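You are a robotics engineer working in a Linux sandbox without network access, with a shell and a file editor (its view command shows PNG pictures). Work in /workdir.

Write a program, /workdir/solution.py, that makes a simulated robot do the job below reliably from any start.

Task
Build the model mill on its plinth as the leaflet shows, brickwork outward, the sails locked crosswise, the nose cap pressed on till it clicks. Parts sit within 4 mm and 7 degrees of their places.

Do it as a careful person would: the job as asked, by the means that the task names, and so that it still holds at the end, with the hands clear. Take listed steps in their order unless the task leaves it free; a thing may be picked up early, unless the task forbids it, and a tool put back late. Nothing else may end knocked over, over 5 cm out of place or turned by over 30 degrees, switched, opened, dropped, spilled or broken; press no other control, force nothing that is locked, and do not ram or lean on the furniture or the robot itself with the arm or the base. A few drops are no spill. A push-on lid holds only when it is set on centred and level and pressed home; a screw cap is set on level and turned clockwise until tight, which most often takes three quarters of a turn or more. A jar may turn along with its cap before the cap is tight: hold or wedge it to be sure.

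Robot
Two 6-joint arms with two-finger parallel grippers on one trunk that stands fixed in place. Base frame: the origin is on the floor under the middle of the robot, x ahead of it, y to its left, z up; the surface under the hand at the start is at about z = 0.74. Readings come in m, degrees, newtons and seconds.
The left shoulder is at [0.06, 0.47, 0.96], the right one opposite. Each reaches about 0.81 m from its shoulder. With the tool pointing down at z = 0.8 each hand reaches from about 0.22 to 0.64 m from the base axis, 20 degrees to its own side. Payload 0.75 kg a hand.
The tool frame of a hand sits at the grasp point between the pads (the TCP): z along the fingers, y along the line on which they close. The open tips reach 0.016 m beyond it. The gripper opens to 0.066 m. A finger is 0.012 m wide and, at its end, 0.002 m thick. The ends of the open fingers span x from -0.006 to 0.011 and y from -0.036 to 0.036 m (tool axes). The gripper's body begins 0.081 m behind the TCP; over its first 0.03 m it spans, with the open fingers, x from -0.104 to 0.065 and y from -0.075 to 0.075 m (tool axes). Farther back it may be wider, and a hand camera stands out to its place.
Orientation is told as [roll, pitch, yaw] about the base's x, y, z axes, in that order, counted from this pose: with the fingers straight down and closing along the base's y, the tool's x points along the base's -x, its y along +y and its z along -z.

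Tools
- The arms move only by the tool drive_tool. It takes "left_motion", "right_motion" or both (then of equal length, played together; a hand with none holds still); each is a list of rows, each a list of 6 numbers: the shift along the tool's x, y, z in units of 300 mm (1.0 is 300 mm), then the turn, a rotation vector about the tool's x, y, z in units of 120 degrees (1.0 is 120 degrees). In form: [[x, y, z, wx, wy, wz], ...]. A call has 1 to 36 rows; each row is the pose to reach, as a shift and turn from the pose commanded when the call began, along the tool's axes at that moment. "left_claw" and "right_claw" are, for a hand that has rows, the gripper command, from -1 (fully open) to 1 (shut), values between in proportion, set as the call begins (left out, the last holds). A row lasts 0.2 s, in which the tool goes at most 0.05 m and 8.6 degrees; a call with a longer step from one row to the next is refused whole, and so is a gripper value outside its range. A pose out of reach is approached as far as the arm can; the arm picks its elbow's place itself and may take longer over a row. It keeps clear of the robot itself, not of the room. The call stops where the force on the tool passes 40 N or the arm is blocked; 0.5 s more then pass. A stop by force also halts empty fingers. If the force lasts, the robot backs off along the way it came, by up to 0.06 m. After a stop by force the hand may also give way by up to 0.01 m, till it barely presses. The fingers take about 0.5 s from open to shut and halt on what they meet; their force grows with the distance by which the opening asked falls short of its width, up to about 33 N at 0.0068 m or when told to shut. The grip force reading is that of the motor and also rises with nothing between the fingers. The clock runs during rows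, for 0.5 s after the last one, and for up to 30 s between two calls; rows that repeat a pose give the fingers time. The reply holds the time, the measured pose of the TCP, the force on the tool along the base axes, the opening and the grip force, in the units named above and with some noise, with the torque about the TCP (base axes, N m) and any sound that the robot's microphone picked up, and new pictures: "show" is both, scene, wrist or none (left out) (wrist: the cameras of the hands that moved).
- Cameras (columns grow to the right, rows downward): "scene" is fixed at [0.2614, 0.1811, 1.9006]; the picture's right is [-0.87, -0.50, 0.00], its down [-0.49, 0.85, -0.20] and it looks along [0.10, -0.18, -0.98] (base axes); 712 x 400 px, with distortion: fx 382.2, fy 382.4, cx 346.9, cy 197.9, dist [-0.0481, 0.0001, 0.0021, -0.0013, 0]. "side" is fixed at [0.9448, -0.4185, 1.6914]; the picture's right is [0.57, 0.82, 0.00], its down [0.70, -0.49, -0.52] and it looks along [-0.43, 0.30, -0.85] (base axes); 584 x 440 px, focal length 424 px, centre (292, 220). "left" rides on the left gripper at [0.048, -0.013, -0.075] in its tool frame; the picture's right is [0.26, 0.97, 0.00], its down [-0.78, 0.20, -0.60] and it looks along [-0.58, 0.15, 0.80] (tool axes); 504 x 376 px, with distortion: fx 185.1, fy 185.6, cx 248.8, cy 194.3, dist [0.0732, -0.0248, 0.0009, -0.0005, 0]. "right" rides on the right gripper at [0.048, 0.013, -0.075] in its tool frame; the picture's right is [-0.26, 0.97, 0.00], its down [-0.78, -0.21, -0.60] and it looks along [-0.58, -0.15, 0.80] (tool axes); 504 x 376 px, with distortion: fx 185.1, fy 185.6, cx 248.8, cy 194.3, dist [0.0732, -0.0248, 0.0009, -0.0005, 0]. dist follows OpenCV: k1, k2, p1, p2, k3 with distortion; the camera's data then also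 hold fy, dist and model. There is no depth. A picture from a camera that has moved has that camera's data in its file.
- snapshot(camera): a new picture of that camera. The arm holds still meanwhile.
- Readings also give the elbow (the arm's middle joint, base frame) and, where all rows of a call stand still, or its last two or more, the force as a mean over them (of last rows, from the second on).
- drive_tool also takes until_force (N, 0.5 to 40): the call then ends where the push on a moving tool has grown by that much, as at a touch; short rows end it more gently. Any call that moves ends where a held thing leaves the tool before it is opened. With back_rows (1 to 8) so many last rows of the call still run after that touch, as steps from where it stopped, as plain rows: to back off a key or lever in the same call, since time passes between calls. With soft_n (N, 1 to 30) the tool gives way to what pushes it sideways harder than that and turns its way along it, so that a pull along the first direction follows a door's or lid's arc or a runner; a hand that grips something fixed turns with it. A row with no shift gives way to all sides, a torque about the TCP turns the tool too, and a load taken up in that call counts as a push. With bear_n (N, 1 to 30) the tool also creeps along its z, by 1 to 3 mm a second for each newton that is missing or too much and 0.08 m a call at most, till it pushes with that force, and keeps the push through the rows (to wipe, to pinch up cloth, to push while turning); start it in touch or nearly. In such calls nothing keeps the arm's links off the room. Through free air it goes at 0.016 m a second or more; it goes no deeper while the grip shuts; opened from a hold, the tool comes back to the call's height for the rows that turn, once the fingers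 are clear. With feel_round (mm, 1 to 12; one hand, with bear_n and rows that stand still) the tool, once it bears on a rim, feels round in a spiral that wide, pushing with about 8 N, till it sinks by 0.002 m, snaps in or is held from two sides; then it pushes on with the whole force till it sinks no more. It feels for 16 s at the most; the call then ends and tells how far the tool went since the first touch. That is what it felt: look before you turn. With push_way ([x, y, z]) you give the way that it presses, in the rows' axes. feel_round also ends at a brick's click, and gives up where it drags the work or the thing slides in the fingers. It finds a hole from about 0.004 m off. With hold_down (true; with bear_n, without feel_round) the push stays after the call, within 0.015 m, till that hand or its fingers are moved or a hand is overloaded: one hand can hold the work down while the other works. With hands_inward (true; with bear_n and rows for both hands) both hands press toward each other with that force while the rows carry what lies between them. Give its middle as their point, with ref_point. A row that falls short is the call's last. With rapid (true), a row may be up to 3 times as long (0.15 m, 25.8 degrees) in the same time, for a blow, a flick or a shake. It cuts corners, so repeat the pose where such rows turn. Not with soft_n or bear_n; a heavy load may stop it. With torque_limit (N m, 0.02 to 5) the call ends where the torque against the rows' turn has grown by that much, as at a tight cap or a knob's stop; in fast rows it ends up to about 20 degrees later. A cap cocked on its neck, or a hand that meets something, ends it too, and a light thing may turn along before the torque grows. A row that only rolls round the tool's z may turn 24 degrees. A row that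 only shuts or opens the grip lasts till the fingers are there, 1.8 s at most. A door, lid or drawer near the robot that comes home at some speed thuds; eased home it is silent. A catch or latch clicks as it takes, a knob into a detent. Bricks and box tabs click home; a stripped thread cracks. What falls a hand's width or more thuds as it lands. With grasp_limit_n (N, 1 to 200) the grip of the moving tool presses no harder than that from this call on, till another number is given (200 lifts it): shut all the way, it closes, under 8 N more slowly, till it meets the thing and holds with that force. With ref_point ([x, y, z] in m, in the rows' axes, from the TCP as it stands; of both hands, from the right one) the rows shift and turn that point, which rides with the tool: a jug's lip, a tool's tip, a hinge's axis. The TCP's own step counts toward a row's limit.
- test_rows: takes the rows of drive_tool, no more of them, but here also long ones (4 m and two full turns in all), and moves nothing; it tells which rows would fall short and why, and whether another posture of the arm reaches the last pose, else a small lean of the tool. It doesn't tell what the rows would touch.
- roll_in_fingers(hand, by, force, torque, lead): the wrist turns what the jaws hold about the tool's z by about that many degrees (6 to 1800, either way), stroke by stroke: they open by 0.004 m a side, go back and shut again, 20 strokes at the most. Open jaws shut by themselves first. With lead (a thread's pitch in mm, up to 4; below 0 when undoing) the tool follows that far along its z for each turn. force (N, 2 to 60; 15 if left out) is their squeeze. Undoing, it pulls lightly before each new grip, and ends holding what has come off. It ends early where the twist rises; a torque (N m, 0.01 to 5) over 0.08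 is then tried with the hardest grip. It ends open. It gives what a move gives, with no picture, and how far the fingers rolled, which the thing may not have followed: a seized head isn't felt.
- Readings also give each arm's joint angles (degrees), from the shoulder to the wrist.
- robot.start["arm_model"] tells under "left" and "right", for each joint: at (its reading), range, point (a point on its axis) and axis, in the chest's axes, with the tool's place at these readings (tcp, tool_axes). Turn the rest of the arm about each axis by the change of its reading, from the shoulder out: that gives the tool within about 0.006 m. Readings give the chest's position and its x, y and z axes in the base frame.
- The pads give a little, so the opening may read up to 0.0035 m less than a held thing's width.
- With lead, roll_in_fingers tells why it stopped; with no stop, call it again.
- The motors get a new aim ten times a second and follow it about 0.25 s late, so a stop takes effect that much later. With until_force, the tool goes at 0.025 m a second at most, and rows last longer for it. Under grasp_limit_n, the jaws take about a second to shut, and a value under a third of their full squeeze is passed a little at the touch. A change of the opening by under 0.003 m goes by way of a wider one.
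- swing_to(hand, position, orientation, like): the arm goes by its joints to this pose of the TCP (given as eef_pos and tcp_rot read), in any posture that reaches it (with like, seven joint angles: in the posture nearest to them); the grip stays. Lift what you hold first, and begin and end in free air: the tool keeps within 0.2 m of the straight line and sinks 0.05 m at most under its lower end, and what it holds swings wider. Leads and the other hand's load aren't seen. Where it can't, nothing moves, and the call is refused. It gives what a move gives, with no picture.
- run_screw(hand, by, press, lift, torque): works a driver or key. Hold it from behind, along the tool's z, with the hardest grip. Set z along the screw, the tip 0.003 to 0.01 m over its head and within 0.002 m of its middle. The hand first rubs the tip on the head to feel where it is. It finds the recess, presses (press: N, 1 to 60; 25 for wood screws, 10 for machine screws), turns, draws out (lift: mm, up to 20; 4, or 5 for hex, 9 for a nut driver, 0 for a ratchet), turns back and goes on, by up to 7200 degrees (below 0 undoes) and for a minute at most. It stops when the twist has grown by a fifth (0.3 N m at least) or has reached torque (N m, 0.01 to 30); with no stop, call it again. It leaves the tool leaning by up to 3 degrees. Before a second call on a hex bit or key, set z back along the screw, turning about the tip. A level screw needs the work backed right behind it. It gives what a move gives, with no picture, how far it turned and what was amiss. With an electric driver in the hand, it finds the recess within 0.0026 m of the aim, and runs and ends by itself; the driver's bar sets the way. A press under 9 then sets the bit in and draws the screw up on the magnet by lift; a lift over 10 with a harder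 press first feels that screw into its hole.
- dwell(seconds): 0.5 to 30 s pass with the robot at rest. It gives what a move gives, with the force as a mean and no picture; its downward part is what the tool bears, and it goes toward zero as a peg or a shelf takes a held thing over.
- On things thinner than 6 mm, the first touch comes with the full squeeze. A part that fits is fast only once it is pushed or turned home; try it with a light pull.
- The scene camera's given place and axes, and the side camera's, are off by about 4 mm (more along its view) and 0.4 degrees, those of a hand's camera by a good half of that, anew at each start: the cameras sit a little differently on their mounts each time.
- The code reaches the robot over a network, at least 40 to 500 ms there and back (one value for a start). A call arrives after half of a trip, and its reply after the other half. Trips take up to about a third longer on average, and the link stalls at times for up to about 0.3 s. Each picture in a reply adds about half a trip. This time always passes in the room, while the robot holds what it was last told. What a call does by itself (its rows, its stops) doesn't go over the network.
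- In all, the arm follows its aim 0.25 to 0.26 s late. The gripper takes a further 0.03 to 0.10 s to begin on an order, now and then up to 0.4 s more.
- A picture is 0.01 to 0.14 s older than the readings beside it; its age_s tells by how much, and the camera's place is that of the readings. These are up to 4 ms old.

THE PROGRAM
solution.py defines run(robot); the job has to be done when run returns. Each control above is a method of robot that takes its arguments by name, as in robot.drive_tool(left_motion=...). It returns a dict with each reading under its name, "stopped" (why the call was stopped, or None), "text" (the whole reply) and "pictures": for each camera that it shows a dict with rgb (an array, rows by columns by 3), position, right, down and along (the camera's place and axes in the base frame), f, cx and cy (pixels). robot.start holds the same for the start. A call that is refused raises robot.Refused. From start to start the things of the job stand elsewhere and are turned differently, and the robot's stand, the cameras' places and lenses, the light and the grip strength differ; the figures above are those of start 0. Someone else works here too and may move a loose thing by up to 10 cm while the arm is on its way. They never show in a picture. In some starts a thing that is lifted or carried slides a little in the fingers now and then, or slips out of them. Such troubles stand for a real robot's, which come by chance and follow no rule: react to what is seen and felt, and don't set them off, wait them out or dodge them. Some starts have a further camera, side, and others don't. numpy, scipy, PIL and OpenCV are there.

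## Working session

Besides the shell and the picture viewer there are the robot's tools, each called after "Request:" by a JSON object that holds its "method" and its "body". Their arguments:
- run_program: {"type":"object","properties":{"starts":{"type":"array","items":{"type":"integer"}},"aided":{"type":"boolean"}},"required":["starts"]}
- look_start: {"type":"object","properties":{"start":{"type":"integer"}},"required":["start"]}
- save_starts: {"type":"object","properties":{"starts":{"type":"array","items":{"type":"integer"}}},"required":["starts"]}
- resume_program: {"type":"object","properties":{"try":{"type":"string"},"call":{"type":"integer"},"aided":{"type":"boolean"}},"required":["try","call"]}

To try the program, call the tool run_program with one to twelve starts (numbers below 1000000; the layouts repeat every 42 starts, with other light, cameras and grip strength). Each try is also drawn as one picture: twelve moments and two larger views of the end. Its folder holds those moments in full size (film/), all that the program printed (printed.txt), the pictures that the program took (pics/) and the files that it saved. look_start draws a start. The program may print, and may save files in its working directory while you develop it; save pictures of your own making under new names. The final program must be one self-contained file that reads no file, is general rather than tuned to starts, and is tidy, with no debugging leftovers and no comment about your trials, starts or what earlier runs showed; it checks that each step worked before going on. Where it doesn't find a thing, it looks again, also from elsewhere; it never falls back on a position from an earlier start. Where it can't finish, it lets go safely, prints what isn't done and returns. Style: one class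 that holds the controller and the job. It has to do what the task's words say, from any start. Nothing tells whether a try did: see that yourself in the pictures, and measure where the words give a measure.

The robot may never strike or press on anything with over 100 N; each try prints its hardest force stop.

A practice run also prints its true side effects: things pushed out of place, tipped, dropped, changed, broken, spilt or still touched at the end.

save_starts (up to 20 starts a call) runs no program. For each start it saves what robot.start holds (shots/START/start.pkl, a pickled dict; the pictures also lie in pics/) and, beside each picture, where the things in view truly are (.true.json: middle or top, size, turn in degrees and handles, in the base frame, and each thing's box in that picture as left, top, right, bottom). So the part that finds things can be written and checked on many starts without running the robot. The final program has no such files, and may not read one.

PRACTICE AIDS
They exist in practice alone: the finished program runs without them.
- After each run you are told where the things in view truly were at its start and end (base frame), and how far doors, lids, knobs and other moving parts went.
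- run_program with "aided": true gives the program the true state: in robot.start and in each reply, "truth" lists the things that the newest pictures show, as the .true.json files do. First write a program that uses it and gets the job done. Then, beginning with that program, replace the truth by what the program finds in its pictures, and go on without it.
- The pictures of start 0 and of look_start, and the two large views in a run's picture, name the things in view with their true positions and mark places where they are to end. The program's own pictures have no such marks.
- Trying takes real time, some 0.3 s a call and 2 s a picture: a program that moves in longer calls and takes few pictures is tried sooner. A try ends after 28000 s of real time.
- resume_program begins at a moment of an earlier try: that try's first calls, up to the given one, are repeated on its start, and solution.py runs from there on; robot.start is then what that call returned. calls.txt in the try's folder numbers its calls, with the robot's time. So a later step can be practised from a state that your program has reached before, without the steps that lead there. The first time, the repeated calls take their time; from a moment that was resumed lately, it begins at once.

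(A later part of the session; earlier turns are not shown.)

```bash
cd /workdir && cat dev/exp_true.py; tail -40 runs/033_start198/log.txt | cut -c1-220; echo; tail -30 runs/034_start3712/calls.txt | tr '\n' ';'
```

```text
def resume(robot,cls):
    n=re.search(r'start(\d+)',os.getcwd()).group(1);import glob
    R=Rec(robot);R.start={**robot.start,'pictures':unpack(pickle.load(open(f'/workdir/runs/029_start{n}/calls.pkl','rb'))[2])['pictures']}
    b=cls(R);load_state(b,sorted(glob.glob(f'/workdir/runs/029_start{n}/state*.pkl'))[-1])
    cap=b.parts[-1];b.hand_to(cap,None);b.built['nose cap']=cap;cap.base,cap.freedom=b.built['head'],THREADED;cap.value=b.seat(b.steps[-1]);b.clicked=True
    b.note(robot.start);b.failures=0
    for a in b.arms:a.way_back=None;b.regain_aim(a)
    return b
class T(Dev):
    def truth(s): s.robot.snapshot(camera='scene')
    def job(s):
        s.reckon_anew();s.truth()
        for a in s.arms:
            s.face_mill(a);s.worst_offset(a.camera)
        w,h=s.arms
        s.brace(h);s.truth()
        for k in range(8):
            s.worst_offset(w.camera);start=h.tool
            if (s.built['deck'].value-s.plinth.value)[1,3]>.0028 or (s.built['head'].value-s.plinth.value)[1,3]>.008:break
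            s.glide(h,shifted(start,Y*.002),push=.5*Y)
            for p in s.with_riders(s.built['head']):p.value=h.tool@inverse(start)@p.value
        s.let_go(h);s.truth();s.say('NOW')
        s.say(s.attempt(s.stand_true,3));s.withdraw();s.truth()
def run(robot):
    b=resume(robot,T);guarded(b,b.job)
[15 t2215 c4]   look r head:.84
[17 t2217 c4]   look r head:.84
[18 t2219 c4]  braced cost 1.6 gap 53.7 [28.1 46.1 68.8 89.8 58.8 -113.7]
[20 t2219 c4]   look l mat:.88 plin:.76 deck:.78 head:.88
[20 t2219 c4]  LEAN left 4.1 [2.7 -0.1 -0.0] [3.2 0.5 1.4] [3.5 2.1 1.9]
[22 t2221 c5]   look l mat:.91 plin:.77 deck:.77 head:.85
[22 t2221 c5]  LEAN left 4.7 [2.5 0.1 -0.2] [3.2 1.8 1.4] [3.5 3.2 1.9]
[24 t2223 c5]   look l mat:.90 righrail:.46 plin:.73 deck:.81 head:.81
[24 t2223 c5]  LEAN left 5.7 [2.5 0.4 -0.2] [3.6 3.2 1.1] [3.9 4.2 1.5]
[26 t2225 c6]   look l mat:.89 righrail:.43 plin:.71 deck:.80 head:.83
[26 t2225 c6]  LEAN left 6.3 [2.5 0.6 -0.3] [4.2 3.8 0.5] [4.6 4.3 1.0]
[28 t2227 c6]   look l mat:.89 backrail:.47 righrail:.39 plin:.71 deck:.75 head:.70
[28 t2227 c6]  LEAN left 7.0 [2.5 0.7 -0.3] [4.9 4.1 0.5] [5.3 4.6 0.9]
[30 t2229 c7]   look l mat:.88 righrail:.44 plin:.73 deck:.78 head:.85
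[30 t2229 c7]  LEAN left 8.5 [2.4 0.9 -0.4] [5.2 6.1 0.2] [5.6 6.4 0.6]
[32 t2231 c7]   look l mat:.89 righrail:.45 plin:.76 deck:.79 head:.87
[32 t2231 c7]  LEAN left 9.9 [2.4 0.7 -0.4] [6.3 6.7 0.3] [6.7 7.3 0.8]
[34 t2233 c8]   look l mat:.89 righrail:.39 plin:.75 deck:.75 head:.83
[34 t2233 c8]  LEAN left 11.3 [2.4 1.0 -0.5] [7.4 7.6 0.2] [7.8 8.1 0.6]
[39 t2239 c8] NOW
[42 t2244 c8]   look l mat:.90 plin:.76 deck:.75 head:.87
[42 t2244 c8]  LEAN left 3.0 [2.3 0.2 -0.4] [2.7 1.2 -1.8] [2.6 -0.7 -1.8]
[43 t2244 c9]   look r mat:.87 plin:.83 deck:.76 head:.85
[43 t2244 c9]  LEAN right 3.3 [2.5 0.8 -0.2] [3.1 1.1 -1.9] [3.0 -0.7 -1.9]
[45 t2250 c9]   look l darksail:.46 head:.88
[47 t2252 c10]   look l darksail:.44 head:.86
[49 t2254 c10]   look l darksail:.41 fant:.45 head:.83
[54 t2261 c10]  braced cost 1.3 gap 53.4 [-27.0 57.8 61.5 -112.4 74.5 124.1]
[55 t2261 c10]   look r mat:.87 plin:.84 deck:.75 head:.86
[55 t2261 c11]  LEAN right 3.9 [2.5 0.6 -0.2] [3.3 0.9 -1.8] [3.9 -0.6 -2.3]
[57 t2262 c11]   look r mat:.89 plin:.84 deck:.71 head:.86
[57 t2262 c11]  LEAN right 2.8 [2.1 0.5 -0.1] [0.9 -0.6 -0.2] [1.5 -0.7 -0.7]
[58 t2262 c12]   look r mat:.88 plin:.85 deck:.71 head:.85
[58 t2262 c12]  LEAN right 2.7 [2.1 0.5 -0.1] [0.9 -0.5 -0.3] [1.6 -0.8 -0.8]
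[59 t2262 c12]   look r mat:.89 plin:.85 deck:.72 head:.85
[59 t2262 c12]  LEAN right 2.7 [2.1 0.4 -0.2] [0.9 -0.6 -0.3] [1.7 -0.9 -0.8]
[63 t2269 c13]   look r mat:.85 plin:.83 deck:.73 head:.82
[63 t2269 c13]  LEAN right 2.8 [2.3 0.5 -0.2] [1.3 -0.3 -0.4] [2.0 -0.7 -0.9]
[63 t2269 c13] True
[66 t2279 c13] END 20 nose cap 132

1031 1768.8 s drive_tool;1032 1768.9 s snapshot;1033 1769.5 s snapshot;1034 1774.3 s drive_tool;1035 1775.4 s drive_tool;1036 1779.1 s drive_tool;1037 1787.0 s drive_tool;1038 1788.1 s drive_tool;1039 1788.2 s snapshot;1040 1788.9 s snapshot;1041 1793.9 s drive_tool;1042 1794.0 s snapshot;1043 1795.9 s drive_tool;1044 1796.1 s snapshot;1045 1797.8 s drive_tool;1046 1798.0 s snapshot;1047 1799.9 s drive_tool;1048 1800.1 s snapshot;1049 1801.8 s drive_tool;1050 1802.0 s snapshot;1051 1803.6 s drive_tool;1052 1803.8 s snapshot;1053 1805.4 s drive_tool;1054 1805.6 s snapshot;1055 1807.2 s drive_tool;1056 1808.3 s drive_tool;1057 1810.4 s drive_tool;1058 1810.6 s snapshot;1059 1816.5 s drive_tool;1060 1820.4 s drive_tool;
```

```bash
cd /workdir && for f in runs/02[6-9]*/log.txt; do awk '/ take (left|right) fantail/{t=$0} / took gap/{if(t!=""){sub(/^.*fantail /,"",t); s=$0; sub(/^.*took/,"",s); print t " => " s; t=""}}' $f | sed "s|^|$(basename $(dirname $f)) |"; done | grep -E "w (37|40)" | sort -k1,1 -s | awk '{k=($0 ~ /18.5\] dir \[-?0.[45]/ || $0 ~ /16.0\]/)?"H":"F"; print k, $0}' | sort -s -k1,1 | cut -c1-170
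```

```text
F 026_start126 cost 17.7 w 40 slant 0 at [-0.1 2.0 18.3] dir [0.1 -1.0 0.1] =>  gap 37.9 37.9 [1.8 -0.2 0.2 -3.3 -2.5 0.5]
F 026_start128 cost 17.8 w 40 slant 0 at [0.1 2.0 18.3] dir [-0.1 -1.0 0.1] =>  gap 38.5 38.5 [1.2 0.3 1.3 2.8 0.0 -3.1]
F 026_start136 cost 4.8 w 37 slant 0 at [0.0 0.0 18.5] dir [0.0 -1.0 -0.3] =>  gap 36.2 36.2 [0.7 -0.0 0.5 0.2 0.4 0.5]
F 026_start138 cost 11.6 w 40 slant 18 at [1.2 -5.8 20.2] dir [0.2 -0.9 0.3] =>  gap 37.7 36.8 [-0.6 -0.3 0.3 1.1 1.0 -3.8]
F 026_start151 cost 18.0 w 40 slant 0 at [0.1 2.0 18.7] dir [-0.1 -1.0 -0.1] =>  gap 38.3 38.3 [-1.8 -0.3 1.2 0.6 0.3 4.8]
F 026_start153 cost 9.4 w 37 slant 0 at [0.0 1.8 19.3] dir [-0.0 -0.9 -0.4] =>  gap 35.6 35.6 [0.1 0.0 0.7 -0.4 -3.2 -0.3]
F 026_start160 cost 21.8 w 37 slant 0 at [0.0 4.2 20.2] dir [0.0 -0.9 -0.4] =>  gap 0.0 0.0 
F 026_start160 cost 11.3 w 37 slant 0 at [0.0 1.9 19.0] dir [-0.0 -1.0 -0.3] =>  gap 36.0 36.0 [-0.6 0.1 -0.4 -0.2 -0.1 -0.6]
F 026_start162 cost 10.6 w 37 slant 0 at [0.0 1.9 19.0] dir [-0.0 -1.0 -0.3] =>  gap 35.5 35.5 [0.3 0.1 0.5 0.7 -0.5 0.2]
F 026_start163 cost 38.1 w 37 slant 0 at [0.0 4.2 16.8] dir [0.0 -0.9 0.4] =>  gap 35.7 35.7 [0.8 -0.0 0.9 -0.2 1.0 0.0]
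F 026_start165 cost 17.2 w 40 slant 0 at [-0.1 2.0 18.7] dir [0.1 -1.0 -0.1] =>  gap 37.8 37.8 [-1.2 0.3 0.2 0.0 -0.2 0.2]
F 028_start140 cost 31.4 w 37 slant 0 at [0.0 4.3 19.7] dir [0.0 -1.0 -0.3] =>  gap 0.0 0.0 
F 028_start140 cost 11.5 w 37 slant 0 at [0.0 1.9 19.0] dir [0.0 -1.0 -0.3] =>  gap 35.9 35.9 [0.2 -0.1 0.8 0.8 -0.3 0.4]
F 028_start148 cost 21.3 w 40 slant 0 at [-0.1 2.0 18.3] dir [0.1 -1.0 0.1] =>  gap 38.1 38.1 [0.4 -0.0 0.3 -1.4 1.6 2.7]
F 028_start154 cost 24.9 w 40 slant 0 at [0.0 2.0 18.5] dir [-0.0 -1.0 0.0] =>  gap 38.1 38.1 [0.8 0.1 2.0 2.8 1.9 -2.5]
F 028_start156 cost 19.0 w 40 slant 0 at [0.1 2.0 18.3] dir [-0.1 -1.0 0.1] =>  gap 38.3 38.3 [1.0 0.2 0.3 1.0 -0.0 -2.3]
F 028_start166 cost 23.3 w 37 slant 0 at [0.0 4.2 20.2] dir [0.0 -0.9 -0.4] =>  gap 35.7 35.7 [-1.0 -0.0 1.3 -1.9 3.5 0.3]
F 028_start167 cost 8.9 w 37 slant 0 at [0.0 1.8 19.3] dir [0.0 -0.9 -0.4] =>  gap 35.8 35.8 [0.0 0.1 -0.3 -0.6 -3.4 -1.0]
F 028_start204 cost 10.8 w 37 slant 0 at [0.0 1.9 19.0] dir [-0.0 -1.0 -0.3] =>  gap 35.6 35.6 [-0.8 0.1 0.3 -0.0 -0.2 -0.4]
F 028_start289 cost 42.1 w 40 slant 0 at [0.9 4.2 19.9] dir [-0.2 -0.9 -0.3] =>  gap 0.0 0.0 
F 028_start289 cost 80.6 w 40 slant 9 at [0.6 1.2 19.0] dir [-0.4 -0.9 -0.3] =>  gap 0.0 0.0 
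F 028_start289 cost 123.4 w 40 slant 9 at [0.4 1.3 18.7] dir [-0.3 -1.0 -0.1] =>  gap 13.7 13.7 
F 028_start331 cost 18.6 w 40 slant 0 at [-0.1 2.0 18.3] dir [0.1 -1.0 0.1] =>  gap 38.3 38.3 [0.4 -0.2 0.8 -2.4 2.7 3.1]
F 029_start175 cost 11.4 w 37 slant 0 at [0.0 1.9 19.0] dir [0.0 -1.0 -0.3] =>  gap 36.0 36.0 [-0.0 0.3 -0.5 0.6 0.8 0.4]
F 029_start181 cost 11.1 w 37 slant 0 at [0.0 1.9 19.0] dir [0.0 -1.0 -0.3] =>  gap 35.7 35.7 [0.5 0.0 1.0 0.8 0.2 0.5]
F 029_start188 cost 12.9 w 37 slant 0 at [0.0 1.9 19.0] dir [-0.0 -1.0 -0.3] =>  gap 35.8 35.8 [-0.5 0.0 1.1 1.0 0.7 0.7]
F 029_start189 cost 10.9 w 37 slant 0 at [0.0 1.9 19.0] dir [0.0 -1.0 -0.3] =>  gap 35.9 35.9 [-0.2 -0.1 -0.4 -1.7 -2.0 -0.6]
F 029_start194 cost 17.9 w 40 slant 0 at [-0.1 2.0 18.3] dir [0.1 -1.0 0.1] =>  gap 38.3 38.3 [1.0 -0.4 -0.1 -2.5 1.8 1.3]
F 029_start198 cost 12.2 w 37 slant 0 at [0.0 1.9 19.0] dir [-0.0 -1.0 -0.3] =>  gap 35.7 35.7 [1.2 -0.0 -0.7 -0.1 0.7 -0.6]
F 029_start200 cost 12.8 w 37 slant 0 at [0.0 1.9 19.0] dir [0.0 -1.0 -0.3] =>  gap 35.6 35.6 [-0.9 0.1 0.5 -0.6 3.5 0.3]
F 029_start203 cost 10.8 w 37 slant 0 at [0.0 1.9 19.0] dir [-0.0 -1.0 -0.3] =>  gap 35.7 35.7 [-0.2 0.1 0.8 -0.7 -0.4 -0.2]
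F 029_start208 cost 12.5 w 37 slant 0 at [0.0 1.9 19.0] dir [-0.0 -1.0 -0.3] =>  gap 35.5 35.5 [-1.0 -0.1 0.6 1.7 -0.5 0.8]
H 026_start126 cost 22.1 w 40 slant 0 at [0.0 0.0 18.5] dir [0.4 -0.6 -0.7] =>  gap 36.1 35.9 [-1.6 -0.4 -3.8 -4.8 3.3 7.9]
H 026_start128 cost 20.7 w 40 slant 0 at [0.0 -0.0 18.5] dir [0.5 -0.5 -0.7] =>  gap 38.3 35.9 [2.1 -0.0 -0.4 -1.0 -1.6 -0.1]
H 026_start136 cost 20.1 w 40 slant 0 at [0.0 -0.0 18.5] dir [0.5 -0.5 -0.7] =>  gap 36.2 36.2 [1.3 1.0 -2.9 3.8 -1.5 3.0]
H 026_start138 cost 22.6 w 40 slant 0 at [0.0 0.0 18.5] dir [0.4 -0.6 -0.7] =>  gap 37.4 36.0 [-3.2 -0.7 -4.1 -8.2 4.7 8.1]
H 026_start151 cost 18.7 w 40 slant 0 at [0.0 0.0 18.5] dir [-0.5 -0.5 -0.7] =>  gap 36.3 36.2 [-6.0 1.3 -6.2 7.6 -0.3 -7.2]
H 026_start153 cost 19.5 w 40 slant 0 at [0.0 0.0 18.5] dir [-0.5 -0.5 -0.7] =>  gap 37.9 37.9 [0.3 -0.0 0.4 -2.2 0.8 0.9]
H 026_start160 cost 18.3 w 40 slant 0 at [0.0 0.0 18.5] dir [-0.5 -0.4 -0.8] =>  gap 38.5 38.5 [1.6 -1.0 -0.0 2.4 -4.4 0.3]
H 026_start162 cost 19.2 w 40 slant 0 at [0.0 0.0 18.5] dir [0.5 -0.4 -0.8] =>  gap 36.1 36.1 [0.1 -0.0 -1.3 1.2 -3.7 2.2]
H 026_start163 cost 22.6 w 40 slant 0 at [0.0 0.0 18.5] dir [0.4 -0.6 -0.7] =>  gap 37.9 36.2 [-2.4 -0.4 -3.2 -5.0 4.6 7.1]
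H 026_start165 cost 19.0 w 40 slant 0 at [0.0 0.0 18.5] dir [0.5 -0.4 -0.8] =>  gap 36.0 36.0 [1.6 -1.7 -2.3 -0.8 -1.2 1.4]
H 027_start120 cost 19.3 w 40 slant 0 at [0.0 0.0 18.5] dir [0.5 -0.4 -0.8] =>  gap 36.1 36.1 [0.6 0.1 -2.1 1.4 -3.0 0.7]
H 027_start121 cost 22.7 w 40 slant 0 at [0.0 0.0 18.5] dir [0.4 -0.6 -0.7] =>  gap 38.4 38.4 [-0.5 0.1 0.5 2.7 3.2 0.8]
H 027_start205 cost 22.5 w 40 slant 0 at [0.0 0.0 18.5] dir [0.4 -0.6 -0.7] =>  gap 38.2 38.2 [-1.5 0.2 -0.0 1.7 0.9 -0.4]
H 027_start247 cost 22.2 w 40 slant 0 at [0.0 0.0 18.5] dir [0.4 -0.6 -0.7] =>  gap 38.4 38.4 [0.1 0.1 0.8 3.4 1.0 -2.4]
H 027_start78 cost 19.2 w 40 slant 0 at [0.0 0.0 18.5] dir [0.5 -0.4 -0.8] =>  gap 36.5 36.5 [0.5 0.9 -2.3 4.4 -1.5 2.9]
H 027_start79 cost 22.4 w 40 slant 0 at [0.0 0.0 18.5] dir [0.4 -0.6 -0.7] =>  gap 38.4 38.6 [-1.2 0.2 0.6 2.2 1.6 -0.2]
H 028_start140 cost 19.5 w 40 slant 0 at [0.0 0.0 18.5] dir [-0.5 -0.5 -0.7] =>  gap 38.6 38.6 [1.4 0.4 2.6 -7.7 1.1 3.8]
H 028_start148 cost 20.9 w 40 slant 0 at [0.0 -0.0 18.5] dir [0.5 -0.5 -0.7] =>  gap 35.9 35.9 [1.2 0.0 -1.2 1.2 -0.2 1.3]
H 028_start152 cost 23.6 w 40 slant 0 at [0.0 0.0 18.5] dir [0.4 -0.6 -0.7] =>  gap 36.0 36.0 [-8.3 -1.7 -6.7 -7.9 -2.2 9.2]
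H 028_start154 cost 19.9 w 40 slant 0 at [0.0 -0.0 18.5] dir [0.5 -0.5 -0.7] =>  gap 37.3 35.9 [0.4 0.3 -1.0 -0.0 -2.7 1.0]
H 028_start155 cost 19.3 w 40 slant 0 at [0.0 -0.0 18.5] dir [0.5 -0.5 -0.7] =>  gap 36.1 36.1 [0.9 0.2 -1.5 0.8 -2.5 1.6]
H 028_start156 cost 19.3 w 40 slant 0 at [0.0 -0.0 18.5] dir [0.5 -0.5 -0.7] =>  gap 38.3 36.0 [-2.7 -0.6 -4.5 -7.9 0.4 4.1]
H 028_start166 cost 20.9 w 40 slant 0 at [0.0 -0.0 18.5] dir [0.5 -0.5 -0.7] =>  gap 35.9 35.9 [2.3 -2.8 -2.9 1.0 -1.1 -1.0]
H 028_start167 cost 16.0 w 37 slant 9 at [-0.5 -1.4 16.0] dir [-0.2 -0.5 -0.9] =>  gap 36.8 37.2 [-0.0 0.0 0.7 -0.1 1.3 -0.1]
H 028_start204 cost 19.3 w 40 slant 0 at [0.0 0.0 18.5] dir [0.5 -0.4 -0.8] =>  gap 36.2 36.2 [0.8 0.0 -1.3 1.6 3.4 0.7]
H 028_start289 cost 22.5 w 40 slant 0 at [0.0 0.0 18.5] dir [0.4 -0.6 -0.7] =>  gap 38.3 38.0 [-0.8 0.2 0.3 2.0 3.0 -0.2]
H 028_start331 cost 22.4 w 40 slant 0 at [0.0 0.0 18.5] dir [0.4 -0.6 -0.7] =>  gap 37.9 37.9 [-0.9 0.2 -0.4 2.1 4.5 0.4]
H 029_start175 cost 20.0 w 40 slant 0 at [0.0 -0.0 18.5] dir [0.5 -0.5 -0.7] =>  gap 38.4 38.4 [0.2 0.1 1.0 -1.3 -1.4 -1.0]
H 029_start181 cost 19.2 w 40 slant 0 at [0.0 -0.0 18.5] dir [0.5 -0.5 -0.7] =>  gap 36.0 36.0 [3.0 -0.0 -1.1 -0.4 -0.4 1.1]
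H 029_start188 cost 20.0 w 40 slant 0 at [0.0 -0.0 18.5] dir [0.5 -0.5 -0.7] =>  gap 37.2 36.5 [-0.6 -0.1 -0.7 2.1 2.1 1.9]
H 029_start189 cost 16.0 w 37 slant 9 at [-0.5 -1.4 16.0] dir [-0.2 -0.5 -0.9] =>  gap 36.9 36.1 [-0.1 0.2 -1.2 -5.5 0.3 2.0]
H 029_start194 cost 23.0 w 40 slant 0 at [0.0 0.0 18.5] dir [0.4 -0.6 -0.7] =>  gap 36.3 36.3 [-3.6 -0.5 -2.3 -4.7 3.4 7.1]
H 029_start198 cost 19.2 w 40 slant 0 at [0.0 -0.0 18.5] dir [0.5 -0.5 -0.7] =>  gap 37.6 36.1 [0.8 0.4 -2.3 0.4 -3.6 1.2]
H 029_start200 cost 21.9 w 40 slant 0 at [0.0 -0.0 18.5] dir [0.5 -0.5 -0.7] =>  gap 38.9 38.9 [2.1 0.2 1.0 -1.1 0.0 0.0]
H 029_start203 cost 18.8 w 40 slant 0 at [0.0 -0.0 18.5] dir [0.5 -0.5 -0.7] =>  gap 38.2 38.1 [0.2 0.1 0.3 2.1 0.2 -1.0]
H 029_start208 cost 21.5 w 40 slant 0 at [0.0 -0.0 18.5] dir [0.5 -0.5 -0.7] =>  gap 38.3 38.2 [0.4 0.1 0.5 -2.1 -2.1 0.2]
```

```bash
cd /workdir && grep -h TROUBLE runs/02[689]*/log.txt | sed -E 's/^\[[^]]*\] TROUBLE //; s/ [a-z_]+\/[a-z_\/]+$//; s/(back|left|right|front) //g' | sort | uniq -c | sort -rn | head -50; echo; grep -H "TROUBLE.*left the" runs/02[2-9]*/log.txt | cut -c1-200
```

```text
     24 no grasp was found for the roof
     15 the railing is not where the hand is
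      7 the fingers missed the fantail
      6 the ring does not go home
      5 the arm does not reach that far
      5 no grasp was found for the fantail
      4 the railing does not sit in its place
      4 the railing does not go in
      4 the nose cap does not sit in its place
      4 the light sail does not go home
      4 the door wall does not sit in its place
      4 the arm has no free way
      3 the light sail does not sit in its place
      2 the window wall does not sit in its place
      2 the fingers missed the roof
      2 the door wall is not where the hand is
      2 the deck the hand
      1 the window wall does not go in
      1 the roof the hand
      1 the ring does not sit in its place
      1 the railing does not go home
      1 the narrow storey the hand
      1 the fantail the hand
      1 the doorstep is not where the hand is
      1 the doorstep does not sit in its place
      1 the door wall has swung in the fingers
      1 stopped in row 6 (hand): the arm was blocked; the commanded pose is now the measured one
      1 stopped in row 5 (hand): the force on the tool passed its limit at 40 N (the readings are from after the stop); the commanded pose is now the measured one
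      1 stopped in row 4 (hand): the force on the tool passed its limit at 40 N (the readings are from after the stop); the commanded pose is now the measured one
      1 no grasp was found for the doorstep
      1 a pose was out of reach

runs/022_start110/log.txt:[786 t1285 c164] TROUBLE the fantail left the right hand add/fetch/pick_up/take/take/draw_out/glide/follow/send/check_move
runs/023_start22/log.txt:[135 t270 c59] TROUBLE the fantail left the right hand pick_up/take/take/draw_out/glide/follow/send/check_move
runs/023_start27/log.txt:[87 t172 c52] TROUBLE the fantail left the left hand take/take/draw_out/rub/rub/follow/send/check_move
runs/023_start27/log.txt:[110 t212 c56] TROUBLE the fantail left the left hand take/take/draw_out/rub/rub/follow/send/check_move
runs/023_start27/log.txt:[137 t261 c60] TROUBLE the fantail left the left hand take/take/draw_out/rub/rub/follow/send/check_move
runs/023_start28/log.txt:[119 t254 c78] TROUBLE the fantail left the right hand take/take/draw_out/rub/rub/follow/send/check_move
runs/023_start28/log.txt:[173 t365 c88] TROUBLE the fantail left the right hand pick_up/take/take/draw_out/rub/rub/follow/send/check_move
runs/023_start30/log.txt:[91 t207 c82] TROUBLE the fantail left the right hand take/take/draw_out/rub/rub/follow/send/check_move
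runs/023_start30/log.txt:[116 t260 c86] TROUBLE the fantail left the right hand take/take/draw_out/rub/rub/follow/send/check_move
runs/023_start30/log.txt:[143 t316 c91] TROUBLE the fantail left the right hand take/take/draw_out/rub/rub/follow/send/check_move
runs/023_start30/log.txt:[166 t368 c97] TROUBLE the fantail left the right hand pick_up/take/take/draw_out/rub/rub/follow/send/check_move
runs/023_start30/log.txt:[197 t433 c103] TROUBLE the fantail left the right hand pick_up/take/take/draw_out/rub/rub/follow/send/check_move
runs/023_start37/log.txt:[135 t288 c72] TROUBLE the fantail left the right hand pick_up/take/take/draw_out/rub/rub/follow/send/check_move
runs/023_start37/log.txt:[162 t336 c76] TROUBLE the fantail left the right hand pick_up/take/take/draw_out/rub/rub/follow/send/check_move
runs/023_start40/log.txt:[159 t339 c119] TROUBLE stopped in row 28 (right hand): the held thing left the tool; the commanded pose is now the measured one pick_up/take/take/draw_out/rub/rub/follow/send
runs/026_start162/log.txt:[132 t261 c74] TROUBLE the roof left the left hand add/look_ahead/pick_up/take/take/draw_out/glide/follow/send/check_move
runs/028_start166/log.txt:[620 t1204 c217] TROUBLE the deck left the left hand add/fit/fit/travel/take_route/follow/send/check_move
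runs/028_start289/log.txt:[97 t205 c90] TROUBLE the fantail left the right hand add/look_ahead/park/change_grasp/change_grasp/travel/take_route/follow/send/check_move
runs/028_start289/log.txt:[791 t1340 c199] TROUBLE the narrow storey left the left hand add/fit/fit/travel/take_route/follow/send/check_move
runs/029_start194/log.txt:[409 t676 c102] TROUBLE the deck left the left hand add/fit/fit/travel/take_route/follow/send/check_move
```

```bash
cd /workdir && cat > tmp/sheet.py <<'E'
import cv2,glob,json,numpy as np,os,sys
d,lo,hi,out=sys.argv[1],int(sys.argv[2]),int(sys.argv[3]),sys.argv[4]
cols=int(sys.argv[5]) if len(sys.argv)>5 else 6; every=int(sys.argv[6]) if len(sys.argv)>6 else 1
num=lambda f:int(os.path.basename(f).split('_')[0])
fs=[f for f in sorted(glob.glob(f'runs/{d}/pics/*.png'),key=num) if lo<=num(f)<=hi][::every]
w=1680//cols;h=w*376//504;ims=[]
for f in fs:
    im=cv2.resize(cv2.imread(f),(w,h),interpolation=cv2.INTER_AREA); cv2.putText(im,os.path.basename(f)[:-4],(3,14),0,0.5,(0,255,255),1); ims.append(im)
while len(ims)%cols: ims.append(ims[0]*0)
cv2.imwrite(out,np.vstack([np.hstack(ims[i:i+cols]) for i in range(0,len(ims),cols)]));print(len(fs))
E
python3 tmp/sheet.py 034_start5868 480 860 tmp/a.png 8 2; grep -H "TROUBLE.*railing is not where" runs/02[2-9]*/log.txt | cut -c1-120; ls runs/034_start9313/pics | grep -E "scene.png" | tr '\n' ' '
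```

```text
54
runs/028_start152/log.txt:[519 t912 c158] TROUBLE the front railing is not where the hand is add/fetch/change_grasp/chan
runs/028_start152/log.txt:[533 t944 c160] TROUBLE the front railing is not where the hand is add/fetch/change_grasp/chan
runs/028_start152/log.txt:[611 t1100 c170] TROUBLE the front railing is not where the hand is add/fetch/change_grasp/cha
runs/028_start152/log.txt:[623 t1127 c172] TROUBLE the front railing is not where the hand is add/fetch/change_grasp/cha
runs/028_start152/log.txt:[639 t1162 c174] TROUBLE the front railing is not where the hand is add/fetch/change_grasp/cha
runs/028_start152/log.txt:[688 t1270 c179] TROUBLE the front railing is not where the hand is add/fetch/change_grasp/cha
runs/028_start152/log.txt:[722 t1345 c183] TROUBLE the front railing is not where the hand is add/fetch/change_grasp/cha
runs/028_start152/log.txt:[875 t1612 c195] TROUBLE the front railing is not where the hand is add/fetch/change_grasp/cha
runs/028_start156/log.txt:[433 t814 c187] TROUBLE the right railing is not where the hand is add/fetch/change_grasp/chan
runs/028_start156/log.txt:[447 t850 c188] TROUBLE the right railing is not where the hand is add/fetch/change_grasp/chan
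runs/028_start156/log.txt:[461 t886 c190] TROUBLE the right railing is not where the hand is add/fetch/change_grasp/chan
runs/028_start156/log.txt:[477 t925 c192] TROUBLE the right railing is not where the hand is add/fetch/change_grasp/chan
runs/029_start208/log.txt:[576 t1096 c143] TROUBLE the left railing is not where the hand is add/fetch/change_grasp/chan
runs/029_start208/log.txt:[593 t1134 c145] TROUBLE the left railing is not where the hand is add/fetch/change_grasp/chan
runs/029_start208/log.txt:[701 t1330 c152] TROUBLE the left railing is not where the hand is add/fetch/change_grasp/chan
000_scene.png 008_scene.png 009_scene.png 011_scene.png 695_scene.png 
```

View /workdir/tmp/a.png

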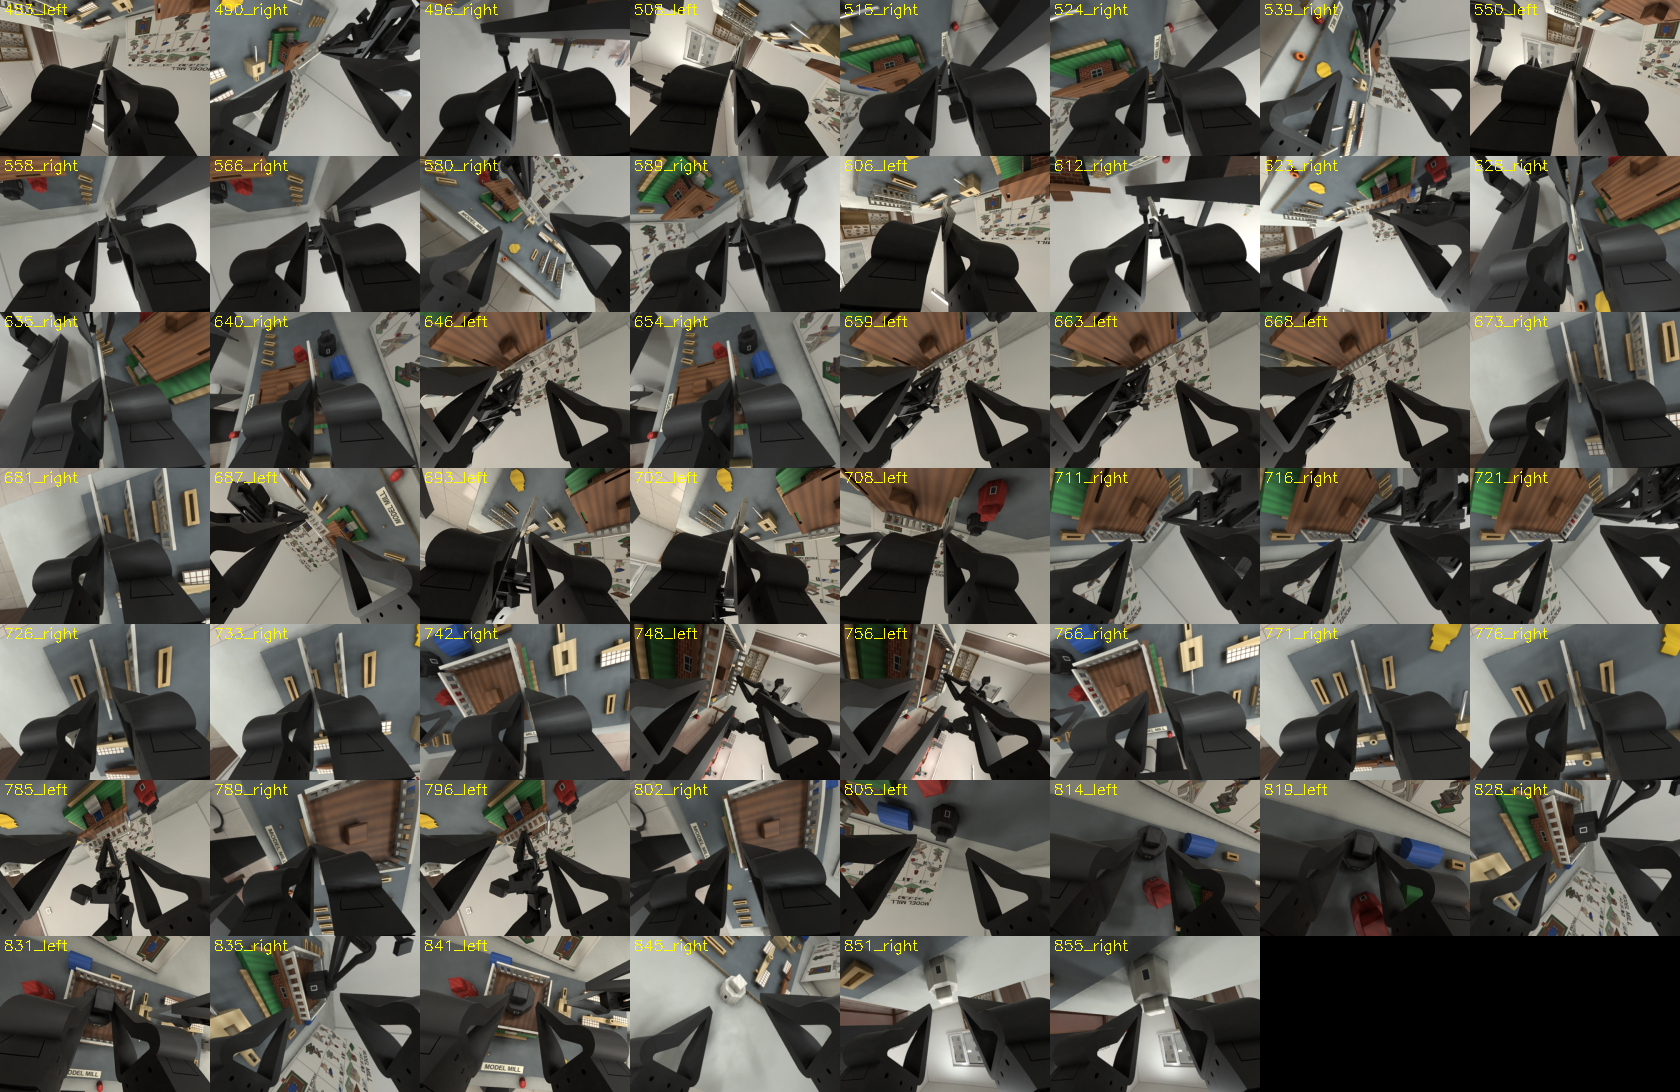

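```bash
cd /workdir && python3 tmp/sheet.py 034_start5868 483 602 tmp/a.png 5 1;  python3 tmp/sheet.py 034_start9313 672 712 tmp/b.png 4 1
```

```text
24
14
```

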